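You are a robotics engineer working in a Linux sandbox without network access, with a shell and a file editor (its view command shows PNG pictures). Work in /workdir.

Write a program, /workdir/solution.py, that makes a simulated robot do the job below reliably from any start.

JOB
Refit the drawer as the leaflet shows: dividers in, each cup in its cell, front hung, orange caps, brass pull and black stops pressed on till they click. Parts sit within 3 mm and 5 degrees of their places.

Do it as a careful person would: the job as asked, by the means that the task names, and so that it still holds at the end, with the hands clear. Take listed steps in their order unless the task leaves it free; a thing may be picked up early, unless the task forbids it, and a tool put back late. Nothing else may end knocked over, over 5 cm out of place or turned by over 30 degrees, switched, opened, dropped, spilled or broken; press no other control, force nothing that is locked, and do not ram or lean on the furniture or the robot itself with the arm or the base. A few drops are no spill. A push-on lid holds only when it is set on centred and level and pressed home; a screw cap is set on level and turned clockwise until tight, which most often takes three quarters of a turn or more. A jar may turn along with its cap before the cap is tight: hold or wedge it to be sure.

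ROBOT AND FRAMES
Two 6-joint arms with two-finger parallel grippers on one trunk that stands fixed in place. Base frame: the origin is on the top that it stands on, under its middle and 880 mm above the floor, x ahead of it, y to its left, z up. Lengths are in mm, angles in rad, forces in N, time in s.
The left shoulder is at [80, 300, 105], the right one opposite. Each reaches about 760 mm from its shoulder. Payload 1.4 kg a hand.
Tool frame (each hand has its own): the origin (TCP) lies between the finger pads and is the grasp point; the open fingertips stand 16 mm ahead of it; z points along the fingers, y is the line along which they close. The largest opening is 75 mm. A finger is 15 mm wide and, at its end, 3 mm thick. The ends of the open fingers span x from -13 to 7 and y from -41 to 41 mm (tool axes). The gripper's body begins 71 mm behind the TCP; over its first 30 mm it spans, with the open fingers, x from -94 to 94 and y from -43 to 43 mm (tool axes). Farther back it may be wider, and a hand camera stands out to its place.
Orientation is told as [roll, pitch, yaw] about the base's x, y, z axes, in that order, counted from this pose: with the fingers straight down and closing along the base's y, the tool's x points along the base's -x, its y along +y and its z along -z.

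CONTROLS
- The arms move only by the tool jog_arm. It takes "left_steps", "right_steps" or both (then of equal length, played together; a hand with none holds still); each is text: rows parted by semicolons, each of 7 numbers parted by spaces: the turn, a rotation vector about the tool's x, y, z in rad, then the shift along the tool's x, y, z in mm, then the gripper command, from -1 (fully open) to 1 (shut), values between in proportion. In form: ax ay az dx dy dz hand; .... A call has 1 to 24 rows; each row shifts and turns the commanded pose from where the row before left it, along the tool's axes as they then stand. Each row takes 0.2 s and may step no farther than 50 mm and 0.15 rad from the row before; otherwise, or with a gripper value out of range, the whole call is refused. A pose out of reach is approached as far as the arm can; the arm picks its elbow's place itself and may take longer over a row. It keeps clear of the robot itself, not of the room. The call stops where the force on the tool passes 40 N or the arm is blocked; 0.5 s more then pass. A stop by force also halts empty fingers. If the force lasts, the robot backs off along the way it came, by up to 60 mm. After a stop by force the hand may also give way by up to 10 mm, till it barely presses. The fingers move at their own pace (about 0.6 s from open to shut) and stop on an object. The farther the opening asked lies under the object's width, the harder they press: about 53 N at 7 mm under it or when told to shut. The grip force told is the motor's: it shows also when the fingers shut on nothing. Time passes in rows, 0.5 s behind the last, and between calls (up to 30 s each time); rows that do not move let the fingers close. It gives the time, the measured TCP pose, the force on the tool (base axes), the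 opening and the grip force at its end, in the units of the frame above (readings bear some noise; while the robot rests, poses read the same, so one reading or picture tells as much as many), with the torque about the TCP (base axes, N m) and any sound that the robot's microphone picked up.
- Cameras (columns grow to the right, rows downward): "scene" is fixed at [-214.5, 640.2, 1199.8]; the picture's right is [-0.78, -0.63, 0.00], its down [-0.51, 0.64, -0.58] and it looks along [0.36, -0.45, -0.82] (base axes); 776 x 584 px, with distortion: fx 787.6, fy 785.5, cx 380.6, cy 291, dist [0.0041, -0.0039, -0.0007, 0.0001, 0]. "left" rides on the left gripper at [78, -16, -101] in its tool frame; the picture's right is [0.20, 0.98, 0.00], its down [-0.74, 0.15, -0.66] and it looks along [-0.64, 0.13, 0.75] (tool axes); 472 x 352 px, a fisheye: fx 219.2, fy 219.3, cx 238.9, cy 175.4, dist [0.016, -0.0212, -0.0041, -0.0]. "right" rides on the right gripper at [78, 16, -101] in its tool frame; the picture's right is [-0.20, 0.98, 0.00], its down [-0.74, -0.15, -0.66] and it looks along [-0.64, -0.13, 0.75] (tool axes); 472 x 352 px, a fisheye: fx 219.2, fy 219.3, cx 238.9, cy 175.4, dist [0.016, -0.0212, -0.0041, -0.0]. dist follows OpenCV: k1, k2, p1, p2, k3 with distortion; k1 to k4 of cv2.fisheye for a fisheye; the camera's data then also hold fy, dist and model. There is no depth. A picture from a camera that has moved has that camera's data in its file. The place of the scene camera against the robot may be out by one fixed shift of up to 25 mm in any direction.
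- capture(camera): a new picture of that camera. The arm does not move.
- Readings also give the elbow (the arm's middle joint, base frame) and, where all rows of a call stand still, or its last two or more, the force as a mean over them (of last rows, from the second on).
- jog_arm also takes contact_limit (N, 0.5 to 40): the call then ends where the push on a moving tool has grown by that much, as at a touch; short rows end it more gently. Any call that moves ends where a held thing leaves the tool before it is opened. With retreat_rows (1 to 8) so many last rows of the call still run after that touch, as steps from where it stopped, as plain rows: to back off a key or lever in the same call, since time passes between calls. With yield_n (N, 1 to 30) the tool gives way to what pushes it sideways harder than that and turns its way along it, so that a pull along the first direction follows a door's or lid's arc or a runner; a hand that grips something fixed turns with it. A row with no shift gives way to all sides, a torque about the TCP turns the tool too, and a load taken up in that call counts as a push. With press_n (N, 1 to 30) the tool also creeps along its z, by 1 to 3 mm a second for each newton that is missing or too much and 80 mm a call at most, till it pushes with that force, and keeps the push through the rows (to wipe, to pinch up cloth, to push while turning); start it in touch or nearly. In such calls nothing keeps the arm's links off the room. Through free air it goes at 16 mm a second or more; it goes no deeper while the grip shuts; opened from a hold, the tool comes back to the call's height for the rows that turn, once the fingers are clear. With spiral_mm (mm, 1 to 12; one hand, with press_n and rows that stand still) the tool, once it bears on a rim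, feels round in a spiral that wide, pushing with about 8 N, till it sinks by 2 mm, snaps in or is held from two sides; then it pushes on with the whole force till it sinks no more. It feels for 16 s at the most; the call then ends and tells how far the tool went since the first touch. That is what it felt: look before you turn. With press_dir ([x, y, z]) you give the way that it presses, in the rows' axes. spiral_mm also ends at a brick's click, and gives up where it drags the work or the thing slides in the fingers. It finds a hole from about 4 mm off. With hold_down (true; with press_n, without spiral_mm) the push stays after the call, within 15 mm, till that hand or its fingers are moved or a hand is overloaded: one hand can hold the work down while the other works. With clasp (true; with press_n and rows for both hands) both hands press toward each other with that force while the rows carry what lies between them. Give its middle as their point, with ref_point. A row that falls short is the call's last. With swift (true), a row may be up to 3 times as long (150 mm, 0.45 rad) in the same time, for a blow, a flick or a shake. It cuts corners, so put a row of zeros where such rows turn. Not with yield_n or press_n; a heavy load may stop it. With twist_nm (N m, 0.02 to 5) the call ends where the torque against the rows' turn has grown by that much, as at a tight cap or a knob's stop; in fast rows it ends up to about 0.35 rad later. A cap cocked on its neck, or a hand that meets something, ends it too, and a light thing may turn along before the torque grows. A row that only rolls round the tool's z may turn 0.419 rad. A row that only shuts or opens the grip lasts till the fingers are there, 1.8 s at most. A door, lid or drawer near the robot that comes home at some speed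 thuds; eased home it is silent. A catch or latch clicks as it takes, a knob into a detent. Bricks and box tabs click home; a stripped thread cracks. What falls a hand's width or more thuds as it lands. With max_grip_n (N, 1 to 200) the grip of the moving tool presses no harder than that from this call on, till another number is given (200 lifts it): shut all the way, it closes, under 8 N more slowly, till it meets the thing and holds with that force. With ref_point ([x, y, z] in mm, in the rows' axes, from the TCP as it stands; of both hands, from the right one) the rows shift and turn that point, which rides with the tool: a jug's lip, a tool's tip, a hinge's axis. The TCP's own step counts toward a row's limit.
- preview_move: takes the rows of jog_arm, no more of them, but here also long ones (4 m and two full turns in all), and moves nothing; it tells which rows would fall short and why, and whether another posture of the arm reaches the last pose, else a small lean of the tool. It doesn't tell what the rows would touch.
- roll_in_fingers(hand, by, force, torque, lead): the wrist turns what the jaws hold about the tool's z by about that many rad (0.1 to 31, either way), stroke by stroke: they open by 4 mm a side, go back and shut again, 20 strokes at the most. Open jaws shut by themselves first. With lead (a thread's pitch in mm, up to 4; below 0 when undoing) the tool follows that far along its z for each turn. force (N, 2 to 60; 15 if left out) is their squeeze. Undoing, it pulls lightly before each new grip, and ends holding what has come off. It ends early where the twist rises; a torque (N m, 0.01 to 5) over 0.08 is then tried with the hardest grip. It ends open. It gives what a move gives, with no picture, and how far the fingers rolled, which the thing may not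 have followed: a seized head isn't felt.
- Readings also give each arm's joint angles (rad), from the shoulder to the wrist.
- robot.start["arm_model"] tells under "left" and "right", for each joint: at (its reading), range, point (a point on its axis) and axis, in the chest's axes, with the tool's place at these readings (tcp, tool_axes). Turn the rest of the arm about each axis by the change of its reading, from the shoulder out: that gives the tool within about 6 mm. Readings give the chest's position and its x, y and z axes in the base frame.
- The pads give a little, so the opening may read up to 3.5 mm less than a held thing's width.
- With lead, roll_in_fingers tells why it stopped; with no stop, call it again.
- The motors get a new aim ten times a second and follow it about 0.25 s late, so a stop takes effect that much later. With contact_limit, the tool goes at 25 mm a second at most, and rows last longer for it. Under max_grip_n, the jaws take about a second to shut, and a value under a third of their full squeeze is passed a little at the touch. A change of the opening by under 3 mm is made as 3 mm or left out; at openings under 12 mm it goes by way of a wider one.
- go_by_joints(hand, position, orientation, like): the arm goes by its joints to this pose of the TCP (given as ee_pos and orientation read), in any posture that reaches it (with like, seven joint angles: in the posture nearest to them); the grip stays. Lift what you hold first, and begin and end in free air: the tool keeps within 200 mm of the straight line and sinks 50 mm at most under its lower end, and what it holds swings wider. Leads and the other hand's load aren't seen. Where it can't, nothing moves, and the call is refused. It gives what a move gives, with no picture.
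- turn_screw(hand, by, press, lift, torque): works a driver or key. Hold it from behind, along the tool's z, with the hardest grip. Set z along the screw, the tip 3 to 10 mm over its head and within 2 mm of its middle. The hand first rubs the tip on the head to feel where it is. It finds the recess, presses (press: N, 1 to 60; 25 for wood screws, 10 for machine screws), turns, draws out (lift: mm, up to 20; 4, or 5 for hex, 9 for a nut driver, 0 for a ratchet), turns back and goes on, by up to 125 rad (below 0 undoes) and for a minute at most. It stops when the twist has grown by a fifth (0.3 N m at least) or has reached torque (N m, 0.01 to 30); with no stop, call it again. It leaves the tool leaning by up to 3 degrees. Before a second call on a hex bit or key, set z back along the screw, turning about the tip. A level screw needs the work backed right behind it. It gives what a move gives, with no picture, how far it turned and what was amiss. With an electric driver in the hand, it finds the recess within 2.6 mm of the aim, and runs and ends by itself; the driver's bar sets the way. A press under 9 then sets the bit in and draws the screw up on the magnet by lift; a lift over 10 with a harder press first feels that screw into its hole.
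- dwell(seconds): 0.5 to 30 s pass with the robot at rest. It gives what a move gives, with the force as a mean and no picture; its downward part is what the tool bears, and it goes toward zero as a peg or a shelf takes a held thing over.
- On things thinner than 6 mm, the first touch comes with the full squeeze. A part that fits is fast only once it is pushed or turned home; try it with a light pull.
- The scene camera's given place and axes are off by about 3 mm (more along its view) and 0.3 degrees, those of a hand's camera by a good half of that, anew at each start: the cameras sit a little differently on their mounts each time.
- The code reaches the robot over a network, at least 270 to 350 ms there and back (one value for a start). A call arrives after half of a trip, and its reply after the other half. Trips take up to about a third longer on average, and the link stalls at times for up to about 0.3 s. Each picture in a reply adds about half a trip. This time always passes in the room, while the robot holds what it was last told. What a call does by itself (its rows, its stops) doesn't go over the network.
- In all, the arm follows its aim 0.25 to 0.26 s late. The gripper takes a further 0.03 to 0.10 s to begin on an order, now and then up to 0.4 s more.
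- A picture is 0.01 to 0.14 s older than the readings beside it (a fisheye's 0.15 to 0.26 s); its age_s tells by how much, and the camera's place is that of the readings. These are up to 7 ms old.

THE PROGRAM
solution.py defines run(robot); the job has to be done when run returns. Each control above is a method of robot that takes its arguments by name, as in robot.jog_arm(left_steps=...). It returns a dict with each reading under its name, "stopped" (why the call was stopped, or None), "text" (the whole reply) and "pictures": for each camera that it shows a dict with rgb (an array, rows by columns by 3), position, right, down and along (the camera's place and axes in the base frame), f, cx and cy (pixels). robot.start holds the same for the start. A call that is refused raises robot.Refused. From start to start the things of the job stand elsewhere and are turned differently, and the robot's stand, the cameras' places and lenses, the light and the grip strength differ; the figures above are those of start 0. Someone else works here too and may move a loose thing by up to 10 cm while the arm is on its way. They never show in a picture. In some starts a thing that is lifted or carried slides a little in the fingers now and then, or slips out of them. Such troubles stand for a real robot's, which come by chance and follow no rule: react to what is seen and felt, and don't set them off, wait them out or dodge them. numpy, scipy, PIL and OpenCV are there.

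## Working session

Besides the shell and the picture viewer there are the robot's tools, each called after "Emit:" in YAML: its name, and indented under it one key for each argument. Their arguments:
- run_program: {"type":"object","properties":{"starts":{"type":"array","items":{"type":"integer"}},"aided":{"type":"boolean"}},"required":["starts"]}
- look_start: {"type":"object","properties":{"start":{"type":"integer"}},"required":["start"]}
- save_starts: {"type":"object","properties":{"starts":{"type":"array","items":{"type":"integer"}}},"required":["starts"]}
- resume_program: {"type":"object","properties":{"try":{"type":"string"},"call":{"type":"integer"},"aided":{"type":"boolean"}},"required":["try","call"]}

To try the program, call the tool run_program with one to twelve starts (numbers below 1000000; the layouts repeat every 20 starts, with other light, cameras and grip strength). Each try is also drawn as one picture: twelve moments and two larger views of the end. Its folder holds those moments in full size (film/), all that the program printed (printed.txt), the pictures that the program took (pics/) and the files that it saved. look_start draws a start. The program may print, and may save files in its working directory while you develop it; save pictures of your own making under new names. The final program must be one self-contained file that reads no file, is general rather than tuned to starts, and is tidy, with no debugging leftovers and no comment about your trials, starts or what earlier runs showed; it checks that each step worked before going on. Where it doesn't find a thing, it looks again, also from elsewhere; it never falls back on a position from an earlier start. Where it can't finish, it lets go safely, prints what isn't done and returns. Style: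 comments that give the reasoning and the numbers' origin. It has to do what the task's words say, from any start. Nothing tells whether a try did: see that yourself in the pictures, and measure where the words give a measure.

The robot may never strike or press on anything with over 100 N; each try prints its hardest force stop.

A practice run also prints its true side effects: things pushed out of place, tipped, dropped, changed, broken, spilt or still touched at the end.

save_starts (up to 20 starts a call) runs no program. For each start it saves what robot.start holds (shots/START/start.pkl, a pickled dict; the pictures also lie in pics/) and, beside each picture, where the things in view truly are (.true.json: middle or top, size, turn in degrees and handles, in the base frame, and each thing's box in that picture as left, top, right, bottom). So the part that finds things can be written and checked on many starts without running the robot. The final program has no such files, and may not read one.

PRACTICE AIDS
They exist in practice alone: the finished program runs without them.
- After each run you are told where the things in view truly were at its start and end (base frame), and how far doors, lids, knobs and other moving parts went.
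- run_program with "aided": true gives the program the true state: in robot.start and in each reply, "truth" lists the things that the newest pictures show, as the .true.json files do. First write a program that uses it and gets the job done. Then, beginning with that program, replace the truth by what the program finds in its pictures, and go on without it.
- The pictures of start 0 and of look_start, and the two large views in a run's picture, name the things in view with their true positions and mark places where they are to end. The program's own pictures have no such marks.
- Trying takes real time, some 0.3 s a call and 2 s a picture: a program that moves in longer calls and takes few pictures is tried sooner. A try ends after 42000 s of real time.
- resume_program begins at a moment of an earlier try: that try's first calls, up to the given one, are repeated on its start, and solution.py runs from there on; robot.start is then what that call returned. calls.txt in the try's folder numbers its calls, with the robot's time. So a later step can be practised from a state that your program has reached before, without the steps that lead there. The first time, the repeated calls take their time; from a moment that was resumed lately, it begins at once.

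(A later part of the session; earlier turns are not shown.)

```bash
cd /workdir && cat src/e_bench.py
```

```text
# ---------------------------------------------------------------- looking and planning

LIMIT_MARGIN = 0.07     # rad kept from the joints' limits, for the commands that run ahead
TRANSIT_ROOM = 14       # mm kept from everything on fast moves
FAST, SLOW = 160, 16    # mm/s: through free air, and close to the work
GOOD_VIEW, FAIR_VIEW = 0.33, 0.26   # shares of the edges found; a wrong pose gets up to about 0.2
PART_SURE, PART_SEEN = 0.42, 0.24   # the same for a part


def resting_doubt(part, shift, lengthwise=0.5):
    """A part that stands on something can hardly tilt or change its height. Only a long one's
    short ends tell its place along its length, so the doubt that way has its own factor.
    A round one's turn is left as it is."""
    shifts = shift * np.where(part.size[:2] > 100, lengthwise, 1)
    turn = shift / part.size.max() if len(part.turns) <= 2 else 0.001
    return spread_of((*shifts, 0.4), (0.004, 0.004, turn), part.pose[:3, :3])


class Bench:
    """What is known of the kit and both arms, and how to look and move among it."""

    def __init__(self, robot, parts):
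        self.arms = self.left, self.right = Arm(robot, "left"), Arm(robot, "right")
        self.drawer, self.board, self.leaflet = make_drawer(), make_board(), make_leaflet()
        self.fixed = [self.drawer, self.board, self.leaflet]
        self.parts = parts

    def other(self, arm):
        return self.right if arm is self.left else self.left

    def obstacles(self, arm, but=()):
        """The solids around an arm, not counting its own hand."""
        things = self.fixed + [part for part in self.parts if part.found] + self.other(arm).bodies()
        return solids_of([thing for thing in things if thing not in but])

    def screens(self, arm, part):
        """What may hide a part's edges from an arm's camera, the part itself included."""
        return np.concatenate([self.obstacles(arm, but=[part]), part.solids()])

    def no_go(self, arm):
        """The obstacles, and the 100 mm round each part that someone may have shifted."""
        solids = [self.obstacles(arm, but=[arm.load])]
        for part in self.parts:
            if part.found and part.movable and not part.placed and part is not arm.load:
                zone, (x, y, z) = Thing("zone"), part.pose[:3, 3]
                zone.block((x - 130, x + 130), (y - 130, y + 130), (0, z + part.size[2]), spacing=300)
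                solids.append(zone.solids())
        return np.concatenate(solids)

    # -- pictures

    def look(self, arm):
        """Take a picture, and correct the arm's model by where the known things are in it."""
        rgb = arm.snap()
        spread = arm.camera_spread()
        view = View(arm.lens, arm.camera(), arm.mask, rgb)
        fit, pose, information = self.locate(arm, view, spread)
        if fit < GOOD_VIEW:
            # Try from other poses that the doubt allows; this is how the kit is first found.
            start, tries = view.pose, 60 if spread[0, 0] > 10 ** 2 else 6
            for step in RNG.multivariate_normal(np.zeros(6), spread, tries):
                view.pose = motion(step, start[:3, 3]) @ start
                fit, pose, information = max((fit, pose, information),
                                             self.locate(arm, view, spread), key=lambda f: f[0])
                if fit >= GOOD_VIEW:
                    break
        view.located = fit >= FAIR_VIEW
        if view.located:
            arm.learn(pose, information)
        view.pose, view.arm = pose if view.located else arm.camera(), arm
        return view

    def locate(self, arm, view, spread):
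        """The camera's pose that fits the picture best, searched near the view's present one."""
        landmarks = self.fixed + [part for part in self.parts if part.known]
        solids, pose = self.obstacles(arm), view.pose
        # One search reaches about 8 mm and 0.04 rad; after a long step, search again.
        scale = np.minimum(1, np.array([8, 8, 8, 0.04, 0.04, 0.04]) / np.sqrt(np.diag(spread)))
        spread = spread * np.outer(scale, scale)
        for _ in range(1 if scale.min() == 1 else 2):
            sights = [(view, view.visible_edges(landmarks, solids))]
            step, information, matched, total = register(sights, view.pose[:3, 3], spread)
            view.pose = inv(motion(step, view.pose[:3, 3])) @ view.pose
        view.pose, pose = pose, view.pose
        return matched.sum() / (total.sum() + 10), pose, information     # a few edges fit anywhere

    def measure(self, part, views, spread):
        """Fit a part's pose to the views; spread is the doubt about it. Gives how well it fits."""
        sights = [(view, view.visible_edges([part], self.screens(view.arm, part))) for view in views]
        edges = np.concatenate([np.zeros((0, 2, 3))] + [edges for _, edges in sights])
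        step, _, matched, total = register(sights, part.pose[:3, 3], spread)
        self.put(part, motion(step, part.pose[:3, 3]) @ part.pose)
        # Of the edges that aren't there, less than a quarter seem to be found.
        part.evidence = matched.sum() - total.sum() / 4
        # Long edges fit a wrong part, place or way round too; ends, notches and brackets don't.
        across = np.abs(unit(edges[:, 1] - edges[:, 0]) @ part.pose[:3, part.size.argmax()]) < 0.9
        return (matched.sum() / (total.sum() + 0.5) + matched[across].sum() / (total[across].sum() + 1)) / 2

    def put(self, part, pose):
        part.pose = pose
        for arm in self.arms:
            if arm.load is part:
                arm.in_hand = inv(arm.hand.pose) @ pose

    def search(self, part, views, spread, tries=16):
        """Measure from several first guesses and keep the best, since one edge looks like the next."""
        start, fits = part.pose, []
        sizes, axes = np.linalg.eigh(spread[:3, :3])
        sideways = np.pad((1.5 * np.sqrt(sizes) * axes).T[1:], ((0, 0), (0, 3)))
        for step in [np.zeros(6), *sideways, *-sideways, *RNG.multivariate_normal(np.zeros(6), spread, tries)]:
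            part.pose = motion(step, start[:3, 3]) @ start
            self.measure(part, views, spread / 4)
            fit = self.measure(part, views, spread / 16)
            away = gap(start, part.pose)
            fits.append((fit - away @ inv(spread) @ away / 300, fit, part.pose, part.evidence))
        _, fit, pose, part.evidence = max(fits, key=lambda one: one[0])
        self.put(part, pose)
        return fit

    def vacant(self, part, pose):
        """Whether the part may stand there: on something, and in nothing else that is known."""
        others = [thing for thing in self.fixed + [one for one in self.parts if one.found] if thing is not part]
        borne = room(carry(pose, part.foot), solids_of(others)).max() < max(part.stands) + 2
        solids = solids_of([thing for thing in others if thing is not part.holders])
        edges = np.linspace(part.lines[:, 0], part.lines[:, 1], 5)
        return (borne and room(carry(pose, part.patches), solids).min() > 3
                and room(carry(raised(pose, 4), edges), solids).min() > -2.5)

    def either_way(self, part, pose, views, tries):
        """Fit a standing part near pose. Which way round it stands is told by the evidence,
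        not by the share of edges found: the wrong way round, those that don't fit may be hidden."""
        ways = []
        for flip in (0, np.pi) if len(part.turns) == 1 else (0,):
            part.pose = pose @ upright(0, 0, 0, flip)
            if not self.vacant(part, part.pose):
                continue
            if tries:
                fit = self.search(part, views, resting_doubt(part, 4, 3), tries)
            else:
                self.measure(part, views, resting_doubt(part, 4, 3))
                fit = self.measure(part, views, resting_doubt(part, 1, 3))
            ways.append((part.evidence, fit, part.pose))
        _, fit, part.pose = max(ways, key=lambda way: way[0], default=(0, 0, pose))
        return fit

    def hunches(self, part, views, ground, count):
        """Where such a part may stand at this height: by the outline of its top, its colour, then
        all its edges. Gives for each place its merit, the edges' fit, the pose and the views of it."""
        top = part.lines[(part.lines[..., 2] > part.lines[..., 2].max() - 1.5).all(1)]
        yaws = np.arange(0, np.pi, 3 * CELL / part.size.max()) if len(part.turns) <= 2 else [0]
        places = matches(edge_map(views, ground + top[..., 2].mean()), top, yaws, count)
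        solids, last, hunches = solids_of(self.fixed + [one for one in self.parts if one.found]), part.pose, []
        # What has slipped out of the fingers is likeliest right under its last place.
        for x, y, yaw, score in places + [(*last[:2, 3], yaw_of(last), places[0][3])]:
            pose = upright(x, y, ground, yaw)
            patches = carry(pose, part.patches)
            near = [view for view in views if view.detail(patches).mean() > 0.15]
            strangeness = norm((colour_at(patches, near, solids) - part.colour) / COLOUR_SCATTER)
            fit = strangeness < 3.5 and self.either_way(part, pose, near, 0)
            if fit:
                hunches.append((fit + score / 2 - strangeness / 50, fit, pose, near))
        part.pose = last
        return hunches

    def detect(self, twins, views, grounds):
        """Find parts of one kind that stand at one of these heights, the plainest first."""
        hunches = [hunch for ground in grounds for hunch in self.hunches(twins[0], views, ground, 20 + 8 * len(twins))]
        for part in twins:
            solids, finds = solids_of(self.fixed + [one for one in self.parts if one.found]), [(-np.inf, part.pose)]
            hunches = [hunch for hunch in hunches if room(carry(hunch[2], part.patches), solids).min() > 3]
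            for merit, rough, pose, near in sorted(hunches, key=lambda hunch: -hunch[0])[:5]:
                fit = self.either_way(part, pose, near, 6)
                if fit > part.least_fit and self.vacant(part, part.pose):
                    finds.append((merit - rough + fit, part.pose))
            part.pose = max(finds, key=lambda find: find[0])[1]
            part.found = part.known = len(finds) > 1

    def postures(self, arm, tools, works=()):
        """Those of the tool poses that an arm can take in free air, and its angles there.

        The other hand is to have room at its tool poses in works.
        """
        angles, other = arm.solve(tools), self.other(arm)
        usable = np.flatnonzero(arm.margin(angles) > LIMIT_MARGIN)
        usable = usable[arm.elbow_room(angles[usable]) > 10]
        skins = carry(tools[usable], arm.hand.skin)
        clear = room(skins, self.no_go(arm)).min(1) > TRANSIT_ROOM + 6
        for work in [other.hand.pose, *works]:
            solids = solids_of([other.hand, other.forearm]) @ other.hand.pose @ inv(work)
            clear &= room(skins, solids).min(1) > 50
        return tools[usable[clear]], angles[usable[clear]]

    def look_from(self, arm, choices, works=()):
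        """Look from the first of these postures that there is a way to."""
        other = self.other(arm)
        for angles in choices[:12]:
            path = self.route(arm, angles)
            if path is not None and len(works):
                # The other hand is to have 15 mm to spare, for its commands run ahead of it.
                nearer = frame(15 * unit(arm.tool(angles)[:3, 3] - works[0, :3, 3]))
                work = other.solve(nearer @ works, other.angles)
                if not arm.can_follow(path, other, work[other.margin(work) > 0]):
                    continue
            if path is not None:
                self.travel(arm, path)
                return self.look(arm)
        raise Setback("the %s arm finds no place to look from" % arm.side)

    def view_of(self, arm, part, spread, views=(), works=()):
        """Look at a part from where that adds most to the views of it."""
        count, centre = 3000, carry(part.pose, part.size[None] * (0, 0, 0.5))[0]
        for farthest in (320, 320, 350, 400):
            tools = hand_pose((0, 0, 0), RNG.uniform(-np.pi, np.pi, count), RNG.uniform(-0.3, 0.7, count))
            # The part is to appear beside or below the fingers.
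            spots = unit(RNG.uniform((-1.1, -0.7, 1), (1.1, 0.4, 1), (count, 3)))
            spots *= RNG.uniform(130, farthest, (count, 1))
            tools[:, :3, 3] = centre - carry(tools @ arm.seat(), spots[:, None])[:, 0]
            # Each arm stays on its own side, so that they never cross.
            tools, angles = self.postures(arm, tools[(tools[:, 1, 3] - centre[1]) * arm.sign > -60], works)
            if len(tools) >= 15:
                break
            count *= 2
        solids = {one: self.screens(one, part) for one in self.arms}

        def told(view, owner):
            slopes, _, weight = view.slopes(view.visible_edges([part], solids[owner]), part.pose[:3, 3])
            return slopes.T @ (slopes * weight[:, None])

        known, costs = inv(spread) + sum(told(view, view.arm) for view in views), []
        for tool, way in zip(tools, norm(angles - arm.angles, axis=1)):
            doubt = np.diag(inv(known + told(View(arm.lens, tool @ arm.seat(), arm.mask), arm)))
            error = np.sqrt(doubt[:3].sum() + doubt[3:].sum() * (part.size.max() / 3) ** 2)
            costs.append(error * (1 + 0.15 * way))
        return self.look_from(arm, angles[np.argsort(costs)], works)

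    def scout(self, arm, spots, views):
        """Look down on the spots that the views have shown least, from above all parts."""
        count = 2500
        points = RNG.uniform((-190, -30, 145), (200, 420, 190), (count, 3)) * (1, arm.sign, 1)
        tools, angles = self.postures(arm, hand_pose(points, RNG.uniform(-np.pi, np.pi, count),
                                                     RNG.uniform(-0.3, 0.4, count)))
        solids, rim = solids_of(self.fixed), self.drawer.lines.mean(1)[::4]
        shown = np.reshape([view.detail(spots) * view.shows(spots, solids) for view in views], (-1, len(spots)))
        eyes, gains = np.reshape([view.pose[:3, 3] for view in views], (-1, 3)), []
        for tool, way in zip(tools, norm(angles - arm.angles, axis=1)):
            view = View(arm.lens, tool @ arm.seat(), arm.mask)
            # A second picture from nearly the same place tells little.
            seen = (0.4 + 4 * np.exp(-norm(eyes - view.pose[:3, 3], axis=1) / 50)) @ shown
            gain = np.sqrt(seen + view.detail(spots) * view.shows(spots, solids)) - np.sqrt(seen)
            # Without the drawer in it, a picture cannot be located.
            gains.append(gain.sum() * min(view.shows(rim, solids).sum() / 30, 1) ** 2 / (1 + 0.1 * way))
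        return self.look_from(arm, angles[np.argsort(gains)[::-1]])

    # -- routes

    def route(self, arm, goal):
        """A path of angles to goal that keeps hand and load clear, or None.

        It is the straight one, bent by two sine waves per joint, which a random search adapts.
        """
        skin, solids, start = arm.skin(), self.no_go(arm), arm.angles
        span = norm(goal - start)
        # It is checked about every 15 mm of the fastest point's way, so that no corner is cut.
        sweep = carry(arm.tool(np.linspace(start, goal, 8)), skin)
        way = norm(np.diff(sweep, axis=0), axis=2).max(1).sum()
        shares = np.linspace(0, 1, int(way / 15) + 10)[:, None]
        waves = np.sin(np.pi * shares * (1, 2))
        direct = start + shares * (goal - start)
        low = np.minimum(arm.limits[0] + LIMIT_MARGIN, np.minimum(start, goal))
        high = np.maximum(arm.limits[1] - LIMIT_MARGIN, np.maximum(start, goal))

        def spare(paths):
            return np.stack([room(carry(arm.tool(paths), skin), solids).min(-1) - TRANSIT_ROOM,
                             arm.elbow_room(paths) / 2], -1)

        # Where an end is tight, the path may be as tight near that end.
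        ends = np.minimum(spare(direct[[0, -1]]) - 1, 0)
        fade = np.clip(1 - shares * span / 0.5, 0, 1)
        allowed = np.minimum(ends[0] * fade, ends[1] * fade[::-1])
        bends, scatter = np.zeros((1, 2, 6)), np.array([0.25, 0.2, 0.2, 0.25, 0.2, 0.45])
        for _ in range(9):
            paths = np.clip(direct + waves @ bends, low, high)
            short = np.maximum(allowed - spare(paths), 0)
            order = np.argsort(short.mean((1, 2)) + 0.2 * norm(bends, axis=(1, 2)))
            if short[order[0]].max() < 1:
                break
            best = bends[order[:4]]
            noise = RNG.normal(size=(32, 2, 6)) * scatter * [[1], [0.5]]
            bends, scatter = np.concatenate([best, best[RNG.integers(len(best), size=32)] + noise]), scatter * 0.8
        path, short = paths[order[0], 1:], short[order[0]]
        return path if short[:, 0].max() < TRANSIT_ROOM / 3 and arm.can_follow(path) else None

    def travel(self, arm, path):
        if path is None:
            raise Setback("the %s arm finds no clear way" % arm.side)
        if not arm.synced:
            arm.sync()
        arm.follow(path, FAST, settle=1)

    def go(self, arm, angles):
        if norm(angles - arm.angles) > 0.03:
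            self.travel(arm, self.route(arm, angles))

    def headroom(self, arm, tool, least):
        """How far above a tool pose fast moves may begin or end, as far as the arm reaches."""
        heights = least + np.arange(0, 130, 10)
        tools = frame(np.outer(heights, (0, 0, 1))) @ tool
        usable = np.logical_and.accumulate(arm.margin(arm.solve(tools)) > LIMIT_MARGIN)
        clear = room(carry(tools, arm.skin()), self.obstacles(arm, but=[arm.load])).min(1)
        return heights[np.argmax(usable * np.clip(clear, 0, TRANSIT_ROOM))]

    def descend(self, arm, tool):
        """Go to a tool pose; where it is tight there, from straight above."""
        height = self.headroom(arm, tool, 0)
        self.go(arm, arm.solve(raised(tool, height)))
        if height:
            arm.slide(tool, 50, settle=1)

    def rise(self, arm, least):
        arm.lift(self.headroom(arm, arm.tool(), least))

    def make_way(self):
        """Bring the empty hands home. One may be able to leave only after the other."""
        for arm in self.arms * 2:
            if not arm.load and norm(arm.home - arm.angles) > 0.1:
                path = self.route(arm, arm.home)
                if path is not None:
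                    self.travel(arm, path)
```

```bash
cd /workdir && cat src/f_skills.py src/g_job.py
```

```text
# ---------------------------------------------------------------- handling

TIPS = 16               # mm that the fingertips stand ahead of the tool's origin
HARDEST_PUSH = 36       # N as read; at 40 the robot stops by itself
ATTEMPTS = 12           # at each step of the job
RELAY_COST = 4          # what a second grip counts, against the strains of a single one


def held_doubt(arm, slide=2.0, turn=0.03):
    """A held part can slide and turn only in the plane of the pads; it turns about their middle."""
    hand, lever = arm.hand.pose, np.eye(6)
    lever[:3, 3:] = np.cross(np.eye(3), arm.load.pose[:3, 3] - carry(hand, np.array([[0, 0, 6.0]]))).T
    return lever @ spread_of((slide, 0.8, slide), (0.008, turn, 0.006), hand[:3, :3]) @ lever.T


def sideways_doubt(arm):
    """One camera cannot tell how far off a small part is, so that stays as it was when taken."""
    ray = unit(arm.load.pose[:3, 3] - arm.camera()[:3, 3])
    spread = spread_of([1.5] * 3, [0.003] * 3)
    spread[:3, :3] -= (1.5 ** 2 - 0.1 ** 2) * np.outer(ray, ray)
    return spread


def offset(part, pose):
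    """How far the part's marks are from where pose would put them."""
    return carry(part.pose, part.marks) - carry(pose, part.marks)


class Fitter(Bench):

    # -- choosing an arm and a grip

    def strains(self, arm, part, hands, low, high, pressing=False):
        """For each pair of poses of a part and each hand on it (pose, opening): a cost of working
        between the two, which grows near a joint's limit and near things, or is endless."""
        poses, openings = (np.array(column) for column in zip(*hands))
        tools = (np.stack([low, high])[:, :, None] @ poses).reshape(2, -1, 4, 4)
        angles, openings = arm.solve(tools), np.tile(openings, len(low))
        margin, other = arm.margin(angles).min(0), self.other(arm)
        solids = self.obstacles(arm, but=[part, part.holders, other.hand, other.forearm])
        solids[solids[..., 2] < -0.99, 3] = -1e4    # the hand comes from above, so it gets under nothing
        costs = np.full(len(openings), np.inf)
        for opening in set(openings):
            usable = np.flatnonzero((openings == opening) & (margin > LIMIT_MARGIN))
            # The place of the fingers' ends is known best; the rest of the hand needs more room.
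            skin = arm.shape(opening).skin
            rooms = room(carry(tools[0, usable], skin), solids)
            clear = np.stack([rooms[:, skin[:, 2] > -30].min(1), rooms[:, skin[:, 2] <= -30].min(1) / 4])
            tight = np.maximum(10 - arm.elbow_room(angles[:, usable]).min(0), 0)
            # Far out, the arm is soft and its errors grow, and it is too weak to press things home.
            far = np.maximum(norm(tools[0, usable, :2, 3] - arm.pedestal.pose[:2, 3], axis=1) - 400, 0)
            # Beyond the drawer's other side it is in the other arm's way.
            across = np.maximum(-tools[0, usable, 1, 3] * arm.sign - 130, 0)
            cost = (0.02 / (margin[usable] - 0.05) + tight / 20 + far / (6 if pressing else 120)
                    + across / 10 + (1.5 / np.maximum(clear, 0.3)).sum(0))
            costs[usable] = np.where(clear.min(0) > 0.3, cost, np.inf)
        return costs.reshape(len(low), -1)

    def snags(self, arm, part, tool):
        """A further cost of taking a part at a tool pose: the camera must see it from there, and
        close to the arm's own base the robot has the last word."""
        eye = (raised(tool, 20) @ arm.seat())[:3, 3]
        if hidden(carry(part.pose, part.patches) - (0, 0, 7), eye, self.obstacles(arm, but=[part])).mean() > 0.5:
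            return 10
        if arm.elbow_room(arm.solve(tool)) > 10:
            return 0
        # The commands run ahead of the hand, so the pose should be allowed some mm nearer too.
        inward = unit(arm.pedestal.pose[:3, 3] - tool[:3, 3])
        for spare, cost in ((14, 0), (9, 0.7), (5, 1.5), (1, 5)):
            if arm.can_follow(arm.solve(frame(spare * inward) @ np.array([raised(tool, 35), tool]))):
                return cost
        return np.inf

    def resting_places(self, part, count):
        """Random free poses for a part: on its side of the board, or on the table ahead of the drawer."""
        around = self.fixed + [one for one in self.parts if one.found and not one.placed and one is not part]
        solids, rests = solids_of(around + [self.front] * self.front.placed), []
        foot = part.foot + 6 * np.sign(part.foot) - (0, 0, 1)
        for _ in range(int(part.size.max() / 12)):      # a long part fits in few places
            places = np.vstack([RNG.uniform((-147, 170, BOARD), (200, 430, BOARD), (2000, 3)),
                                RNG.uniform((-230, -120, 0), (-180, 120, 0), (400, 3))])
            places[:, 1] *= np.sign(part.pose[1, 3])
            poses = frame(places, RNG.uniform(-np.pi, np.pi, (len(places), 1)) * (0, 0, 1))
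            # It needs 6 mm more ground than the least, and 13 mm to everything else.
            poses = poses[room(carry(poses, foot), self.board.solids()).max(1) < 0]
            for points in (part.marks, part.skin[::3]):
                poses = poses[room(carry(poses, points) + (0, 0, 13), solids).min(1) > 12.9]
            rests += list(poses)
        return RNG.permutation(np.reshape(rests, (-1, 4, 4)))[:count]

    def choose_move(self, part, goal, direct):
        """The arm, grip and pose for a part's next move, and whether that pose is its goal.

        Where no single grip serves, or direct is false, the part is put down to be taken anew.
        """
        goals = part.alike(goal)

        def taking(arm, grips, poses):
            hands = [(grip.taking, grip.wide) for grip in grips]
            return self.strains(arm, part, hands, poses, raised(poses, part.lift)) + [grip.cost for grip in grips]

        def fitting(arm, grips):
            hands = [(grip.pose, grip.narrow) for grip in grips]
            return self.strains(arm, part, hands, goals, goals @ part.entry[0], bool(part.pokes))

        def first_allowed(moves, limit):
            for cost, arm, grip, pose, final in sorted(moves, key=lambda move: move[0])[:15]:
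                stations = [raised(part.pose, part.lift) @ grip.taking] * (not arm.load)
                stations += [(pose @ part.entry[0] if final else raised(pose, part.lift)) @ grip.pose,
                             raised(pose, -8) @ grip.pose]
                if cost < limit and arm.can_follow(arm.solve(np.array(stations))):
                    return arm, grip, pose, final

        takes = [(arm, [Grip(inv(arm.in_hand), arm.grip.width)], [0]) for arm in self.arms if arm.load is part]
        for arm in self.arms * (not takes):
            costs = taking(arm, part.grips, part.pose[None])[0]
            costs += [cost < np.inf and self.snags(arm, part, part.pose @ grip.taking)
                      for cost, grip in zip(costs, part.grips)]
            usable = np.argsort(costs)[:np.isfinite(costs).sum()]
            takes += [(arm, [part.grips[i] for i in usable], costs[usable])] * bool(len(usable))
        directs = [(cost, arm, grips[grip], goals[turn], True) for arm, grips, take in takes
                   for (turn, grip), cost in np.ndenumerate(take + fitting(arm, grips))]
        move = first_allowed(directs * direct, RELAY_COST)
        if move:
            return move
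        plain = sorted(part.grips, key=lambda grip: grip.cost)[:48]
        rests = self.resting_places(part, 12000 // len(plain))
        onward = np.min([(taking(arm, plain, rests) + fitting(arm, plain).min(0)).min(1) for arm in self.arms], 0)
        # A long part is hard to swing round.
        onward += RELAY_COST + norm(gap(rests, goal)[:, 3:], axis=1) * part.size.max() / 2000
        relays, rests, onward = [], part.alike(rests), np.repeat(onward, len(goals))
        for arm, grips, take in takes:
            hands = [(grip.pose, grip.wide) for grip in grips[:48 // len(goals)]]
            costs = take[:len(hands)] + self.strains(arm, part, hands, rests, raised(rests, part.lift)) + onward[:, None]
            relays += [(cost, arm, grips[grip], rests[rest], False) for (rest, grip), cost in np.ndenumerate(costs)]
        for moves in (relays + directs * direct, relays, directs):
            move = first_allowed(moves, np.inf)
            if move:
                return move
        part.found = any(arm.load is part for arm in self.arms)     # perhaps it was mistaken
        raise Setback("no grip on the %s can be reached" % part.name)

    # -- taking and letting go

    def pick(self, arm, part, grip):
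        """Grip the part and lift it clear of its neighbours."""
        grip.cost += 1      # should this fail, another grip gets its turn
        above = part.size[2] - grip.pose[2, 3] + TIPS + 6   # from here the tips clear its top by 6 mm
        arm.set_opening(grip.wide, max_grip_n=200)
        self.descend(arm, raised(part.pose @ grip.taking, above + 14))
        part.known = False
        for _ in range(3):
            expected = part.pose
            arm.approach([raised(expected @ grip.taking, above)])
            seen = self.search(part, [self.look(arm)], resting_doubt(part, 4)) > part.least_fit
            part.found = seen and np.abs(offset(part, expected)).max() < 6
            if part.found or not seen:
                break
        if not part.found:
            raise Setback("the %s is not where it was" % part.name)
        tool, arm.grip, arm.work = part.pose @ grip.taking, grip, part
        arm.approach([raised(tool, above), tool], speed=24)
        arm.relax()
        if arm.hand.pose[2, 3] > tool[2, 3] + 6:
            raise Setback("the fingers do not come down over the %s" % part.name)
        arm.set_opening(0, max_grip_n=part.squeeze)
        if not arm.holds(part):
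            part.found = False
            raise Setback("the fingers missed the %s" % part.name)
        # The pads have centred and squared it; only an offset in their plane is left.
        away = gap(np.eye(4), inv(tool) @ arm.tool()) * (1, 0, 1, 0, 1, 0)
        arm.load, arm.in_hand = part, inv(grip.pose @ frame(away[:3], away[3:]))
        grip.cost -= 1
        self.rise(arm, part.lift)

    def release(self, arm):
        """Let go without pressing, and lift the fingertips clear of the part."""
        part, arm.load = arm.load, None
        arm.relax()
        arm.set_opening(arm.grip.narrow, max_grip_n=200)
        self.rise(arm, part.lift)

    def set_down(self, arm, pose):
        """Stand the held part on a free place."""
        part = arm.load
        self.descend(arm, raised(pose, part.lift) @ inv(arm.in_hand))
        arm.slide(raised(pose, 20) @ inv(arm.in_hand), 60)
        self.track(arm, [self.look(arm)])
        arm.approach([raised(pose, h) @ inv(arm.in_hand) for h in (8, -5)], free=False)
        self.release(arm)
        part.pose = upright(*part.pose[:2, 3], pose[2, 3], yaw_of(part.pose))
        part.found = self.search(part, [self.look(arm)], resting_doubt(part, 4), 4) > part.least_fit

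    def put_away(self, arm):
        """Get rid of the held part: on a free place if one can be reached, else on what is below."""
        part, hand = arm.load, [(inv(arm.in_hand), arm.grip.narrow)]
        rests = self.resting_places(part, 500)
        costs = self.strains(arm, part, hand, rests, raised(rests, part.lift))[:, 0]
        if np.isfinite(costs).any():
            return self.set_down(arm, rests[costs.argmin()])
        under = self.obstacles(arm, but=[part])
        drop = next(h for h in range(0, 500, 2) if room(carry(raised(part.pose, -h), part.skin), under).min() < 1)
        arm.slide(raised(arm.tool(), -drop - 2), SLOW, free=False)
        self.release(arm)
        part.found = False

    # -- fitting

    def track(self, arm, views):
        """Measure how the held part lies in the hand; search farther if it may have slid."""
        part = arm.load
        if not arm.holds(part):
            raise Setback("the %s has left the fingers" % part.name)
        if part.small:
            # Its few edges would fit in many places, so it is not searched for, and it is
            # kept in the pads' middle.
            self.measure(part, views, sideways_doubt(arm))
            arm.learn_seat()
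            middle = frame((0, -(arm.in_hand @ arm.grip.pose)[1, 3], 0))
            return self.put(part, arm.hand.pose @ middle @ arm.in_hand)
        fit = self.measure(part, views, held_doubt(arm))
        for slide, turn, tries in ((4, 0.06, 4), (8, 0.25, 26)):
            before = part.pose
            if fit < PART_SURE:
                better = self.search(part, views, held_doubt(arm, slide, turn), tries)
                if better > fit + 0.03:
                    fit = better
                else:
                    self.put(part, before)
        if fit > PART_SURE and len(views) > 1:
            arm.learn_seat()

    def watch(self, arm):
        self.track(arm, [self.look(one) for one in ([arm] if arm.load.small else self.arms)])

    def align(self, arm, pose):
        """Hold the part at pose, and learn from there how it lies in the hand."""
        for _ in range(4):
            arm.approach([pose @ inv(arm.in_hand)])
            self.watch(arm)
            if np.abs(offset(arm.load, pose) * (1, 1, 0.5)).max() < 1.6:
                return

    def stir(self, arm, pose):
        """Press lightly and move the held part round pose, first toward its lower side.

        Its friction keeps it some 4 mm behind the command.
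        """
        part = arm.load
        shares = np.linspace(0, 1, 25)
        turns = np.arctan2(-part.pose[2, 1], -part.pose[2, 0]) + np.r_[0, shares * 4 * np.pi, 0]
        spiral = np.r_[0.8, 0.5 + shares / 2, 0] * [np.cos(turns), np.sin(turns), 0 * turns]
        poses = pose @ frame(spiral.T * (*part.sway, 0))
        arm.follow(arm.reach(poses @ inv(arm.in_hand)), SLOW, push=2.0, free=False)

    def lower(self, arm, goal):
        """Take the held part in along its entry and on down. Gives False where it is held up."""
        part, entered = arm.load, goal @ arm.load.entry[-1]

        def height():
            return offset(part, goal)[:, 2].max()

        arm.approach(goal @ part.entry[1:] @ inv(arm.in_hand), free=False)
        if height() > part.gate - 4:
            arm.slide(entered @ inv(arm.in_hand), SLOW, push=3.0, free=False)
        # A part that catches at one end turns in the fingers, which only a picture tells.
        self.watch(arm)
        if part.pokes:
            # A push fit is not stirred, for its stud would lever it round in the fingers.
            arm.slide(raised(goal, 2) @ inv(arm.in_hand), SLOW, push=8.0, free=False)
            return np.abs(offset(part, goal)).max() < 4 or part.snapped
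        if height() > part.gate - 3:
            self.stir(arm, entered)
            self.watch(arm)
            if height() > part.gate - 3:
                return False
        while height() > 2.5:
            before = height()
            arm.slide(raised(goal, max(before - 14, 0)) @ inv(arm.in_hand), SLOW, push=part.drag, free=False)
            if height() > max(before - 3, 6):
                self.stir(arm, raised(goal, height() - 3))
            if height() > before - 3:
                break
        return height() < 6     # nothing is left to catch on so low

    def press(self, part):
        """Push a part that sits on its stud home with the shut fingertips, harder until it snaps.

        In the grip it would slide from about 23 N on.
        """
        hands, pose = [(poke.pose, 0) for poke in part.pokes], part.pose
        pokes = [(cost + poke.cost, arm, poke) for arm in self.arms for poke, cost
                 in zip(part.pokes, self.strains(arm, part, hands, pose[None], raised(pose, 30)[None], True)[0])]
        _, arm, poke = min(pokes, key=lambda one: one[0])
        poke.cost += 0.5        # should this fail, another gets its turn
        tool, arm.work = pose @ poke.pose, part
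        arm.set_opening(0)
        self.descend(arm, raised(tool, 30))
        for _ in range(2):
            arm.approach([raised(tool, 10)])
            self.look(arm)
        arm.approach([raised(tool, 10), tool], free=False)
        angles = arm.reach([tool])
        for force in range(6, 62, 4):
            # The links bend by about 1 mm for each 4 N; deeper than that, the tips have slid off.
            slid = arm.tool()[2, 3] < tool[2, 3] - 7 - force / 4
            if part.snapped or slid or arm.force[2] > HARDEST_PUSH:
                break
            arm.follow(angles, 5, push=force, free=False)
        arm.relax()
        self.rise(arm, 30)

    def insert(self, arm, goal):
        """Bring the held part to its goal, while the other hand's camera watches."""
        part, helper = arm.load, self.other(arm)
        self.descend(arm, goal @ part.entry[0] @ inv(arm.in_hand))
        view = self.look(arm)
        self.track(arm, [view])
        if not part.small:
            helper.set_opening(0)
            works = np.array([goal @ part.entry[1], goal, raised(goal, part.lift)]) @ inv(arm.in_hand)
            self.view_of(helper, part, held_doubt(arm), [view], works)
        # Where the middle fails, four points round it are tried, farther out at each go.
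        angles = RNG.uniform(0, np.pi) + np.array([0, 0.5, 1, 1.5]) * np.pi
        ring = np.stack([np.cos(angles), np.sin(angles), 0 * angles], 1) * (1.3 + 0.7 * part.goes)
        for aim in [goal, goal, *frame(ring) @ goal]:
            self.align(arm, aim @ part.entry[1])
            if self.lower(arm, aim):
                return self.release(arm)
            arm.relax()
            arm.lift(max(part.entry[1, 2, 3] - offset(part, goal)[:, 2].mean(), 0) + 3)
        raise Setback("the %s does not go in" % part.name)

    def seated(self, part, goal):
        """Tell by the cameras whether a part that was let go sits in its place."""
        goals = part.alike(goal)
        goal, doubt = goals[norm(gap(goals, part.pose)[:, 3:], axis=1).argmin()], spread_of([2] * 3, [0.02] * 3)
        arms = sorted(self.arms, key=lambda arm: arm.work is not part)
        views = [self.look(arm) for arm in arms[:2 - part.small]]
        for arm in (None, *arms):
            if arm:
                views.append(self.view_of(arm, part, doubt, views))
            part.found = self.search(part, views, doubt, 2) > PART_SEEN
            errors = offset(part, goal)
            # Grooves, cells and studs let it come down so far only in its place.
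            down = errors[:, 2].mean() < (4.5 if part.pokes else 2.5)
            if part.snapped or (part.found and down and np.abs(errors).max() < 4.5):
                part.pose, part.found = goal, True
                return True
        return False

    def recover(self):
        """After a setback: tell what the hands still hold, and bring them up into free air."""
        for arm in self.arms:
            if arm.load and arm.load.snapped:
                self.release(arm)
            if arm.load and not arm.holds(arm.load):
                arm.load.found, arm.load = False, None
            if not arm.load and arm.asked_opening == 0 and arm.opening > 1:
                arm.set_opening(min(arm.opening + 9, 75), max_grip_n=200)
            if arm.hand.pose[2, 3] < 130 or not arm.synced:
                arm.lift(max(135 - arm.hand.pose[2, 3], 25))

    def advance(self, part, goal):
        """Bring a part one station nearer to its goal."""
        if part.placed:
            return
        held = any(arm.load for arm in self.arms)
        if not held and part.found and norm(part.pose[:3, 3] - goal[:3, 3]) < 10:
            if self.seated(part, goal):
                if part.pokes and not part.snapped:
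                    self.make_way()
                    self.press(part)
                part.known = part.placed = part.snapped or not part.pokes
                return
        self.make_way()
        if not part.found:
            self.find(part)
        # A grip that has failed twice is given up.
        part.goes = part.goes + 1 if held else 0
        if part.goes > 2:
            return self.put_away(self.left if self.left.load else self.right)
        arm, grip, pose, final = self.choose_move(part, goal, part.goes < 2)
        if not held:
            self.pick(arm, part, grip)
        (self.insert if final else self.set_down)(arm, pose)

    def install(self, part, goal):
        """Bring a part to its goal. With a second grip and a press that takes three stations."""
        for _ in range(6):
            self.advance(part, goal)
            if part.placed:
                return self.secure()
        raise Setback("the %s is not in its place" % part.name)

    def secure(self):
        """After a pop one of the push fits is loose, and it is the one that snaps when pressed again."""
        if not any(arm.popped for arm in self.arms):
            return
        self.left.popped = self.right.popped = False
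        for part in self.parts:
            if part.placed and part.pokes:
                part.snapped, goal = False, part.pose
                if self.seated(part, goal):
                    self.make_way()
                    self.press(part)
                else:
                    part.placed = part.known = False
                    self.persist(self.install, part, goal)
                if part.snapped:
                    return

    def persist(self, step, *arguments):
        """Do a step. After a setback, get clear and take it up again."""
        for attempt in range(ATTEMPTS):
            try:
                if attempt:
                    self.recover()
                return step(*arguments)
            except Setback as setback:
                self.note(setback)
        raise Setback("one step failed %d times" % ATTEMPTS)

    def note(self, setback):
        print("Setback: %s." % setback)

# ---------------------------------------------------------------- the job

CUP_COLOURS = ("red", "blue", "yellow", "white")
FRONT_PLACE = upright(-121, 0, RIM - BRACKET_UNDERSIDE)
CAP_SEAT = FRONT_PLACE[2, 3] + BRACKET_TOP


class Job(Fitter):

    def __init__(self, robot):
        self.front = make_front()
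        parts = [self.front]
        parts += [make_divider("short divider", 206, LONG_GROOVES, 0) for _ in SHORT_GROOVES]
        parts += [make_divider("long divider", 306, SHORT_GROOVES, 36) for _ in LONG_GROOVES]
        parts += [make_cup(colour) for colour in CUP_COLOURS] + [make_pull()]
        parts += [make_plug("orange cap", "orange", 16, 16, FRONT_STUD_TOP - CAP_SEAT) for _ in FRONT_STUDS]
        parts += [make_plug("black stop", "black", 18, 14, BACK_STUD_TOP - RIM) for _ in BACK_STUDS]
        super().__init__(robot, parts)
        self.plan = {}

    def survey(self):
        """Find the kit and its parts with both hand cameras, and read the leaflet."""
        views = []
        for part in self.parts:
            part.found = part.known = False
        for arm in self.arms:
            arm.sync()
            arm.set_opening(0)
            arm.slide(raised(arm.tool(), 20), 60)
            arm.follow([arm.solve(hand_pose((0, 190 * arm.sign, 165), -1.4 * arm.sign, 0.1))], FAST)
            views.append(self.look(arm))
            self.go(arm, arm.solve(hand_pose((-20, 70 * arm.sign, 150), -0.3 * arm.sign, 0.15)))
            views.append(self.look(arm))
            arm.home = arm.solve(hand_pose((0, 300 * arm.sign, 160), 0, 0.1))
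            spots = np.mgrid[-140:210:25, 190:441:25, 50:51].reshape(3, -1).T * (1., arm.sign, 1)
            for _ in range(5):
                views.append(self.scout(arm, spots, views))
            self.go(arm, arm.home)
        for kind in dict.fromkeys(part.name for part in self.parts):
            twins = [part for part in self.parts if part.name == kind]
            self.detect(twins, views, BOARD + np.array(twins[0].stands))
        self.read_plan(views)
        for part in self.parts:
            if part.found:
                part.holders.pose = part.pose
                self.fixed.append(part.holders)

    def read_plan(self, views):
        """Tell from the leaflet's plan which cell each cup belongs in."""
        patch = np.array(list(itertools.product((-10, 0, 10), repeat=2)))
        on_sheet = PLAN_MIDDLE + PLAN_SCALE * (CELLS[:, None] + patch)[..., ::-1]
        points = carry(self.leaflet.pose, np.insert(on_sheet, 0, -0.5, axis=2))
        for _ in range(4):
            hues = np.array([colour_at(cell, views, solids_of(self.fixed))[:2] for cell in points])
            hues -= np.median(hues, 0)      # most cells show the bare wood, in the same light
            for colour in CUP_COLOURS:
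                printed = 0.55 * np.subtract(COLOURS[colour], COLOURS["birch"])[:2]     # print is paler
                misses = norm(hues - printed, axis=1)
                if misses.min() < norm(printed) / 2:
                    self.plan[colour] = CELLS[misses.argmin()]
            if len({tuple(cell) for cell in self.plan.values()}) == len(CUP_COLOURS):
                return
            self.plan, views = {}, [self.scout(self.right, points[:, 4], views) for _ in range(2)]
        raise Setback("the leaflet's plan cannot be read")

    def find(self, part):
        """Look for a part round where it last was, then over the whole board and the table before it."""
        spots, views = np.mgrid[-240:210:25, -437:440:25, 50:51].reshape(3, -1).T * 1.0, []
        distances = norm(spots[:, :2] - part.pose[:2, 3], axis=1)
        near = spots[distances < distances.min() + 130]
        for spots, arms in ((near, [self.left if near[:, 1].mean() > 0 else self.right]), (spots, self.arms)):
            for arm in arms:
                views += [self.scout(arm, spots, views) for _ in range(3 + len(arms) // 2)]
                self.make_way()
            self.detect([part], views, [*BOARD + np.array(part.stands), 0, FLOOR])
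            if part.found:
                return
        raise Setback("the %s cannot be found" % part.name)

    def steps(self):
        """The leaflet's order: each step is a method and its arguments."""
        def fit(kind, goal):
            spare = [part for part in self.parts if part.name == kind and not part.placed]
            return self.install, max(spare, key=lambda part: part.found), goal

        yield self.survey,
        for x in LONG_GROOVES:
            yield fit("long divider", upright(x, 0, FLOOR, np.pi / 2))
        for y in SHORT_GROOVES:
            yield fit("short divider", upright(0, y, FLOOR))
        # From the back, so that the hands reach over no cup.
        for colour, (x, y) in sorted(self.plan.items(), key=lambda entry: -entry[1][0]):
            yield fit(colour + " cup", upright(x, y, FLOOR))
        yield fit("front", FRONT_PLACE)
        for x, y in FRONT_STUDS:
            yield fit("orange cap", upright(x, y, CAP_SEAT))
        yield fit("brass pull", FRONT_PLACE @ frame((-PULL_HOLES, 0, 85 - PULL_SEAT)))
        for x, y in BACK_STUDS:
            yield fit("black stop", upright(x, y, RIM))

    def finish(self):
        """Put down what a hand still holds, bring the hands clear and tell what is left to do."""
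        for _ in range(3):
            try:
                self.recover()
                for arm in self.arms:
                    if arm.load:
                        self.put_away(arm)
                self.make_way()
                break
            except Setback as setback:
                self.note(setback)
        left = [part.name for part in self.parts if not part.placed]
        print("Not fitted: %s." % ", ".join(left) if left else "The drawer is refitted.")


def run(robot):
    job = Job(robot)
    try:
        for step in job.steps():
            job.persist(*step)
    except Setback as setback:
        print("Giving up, since %s." % setback)
    job.finish()
```

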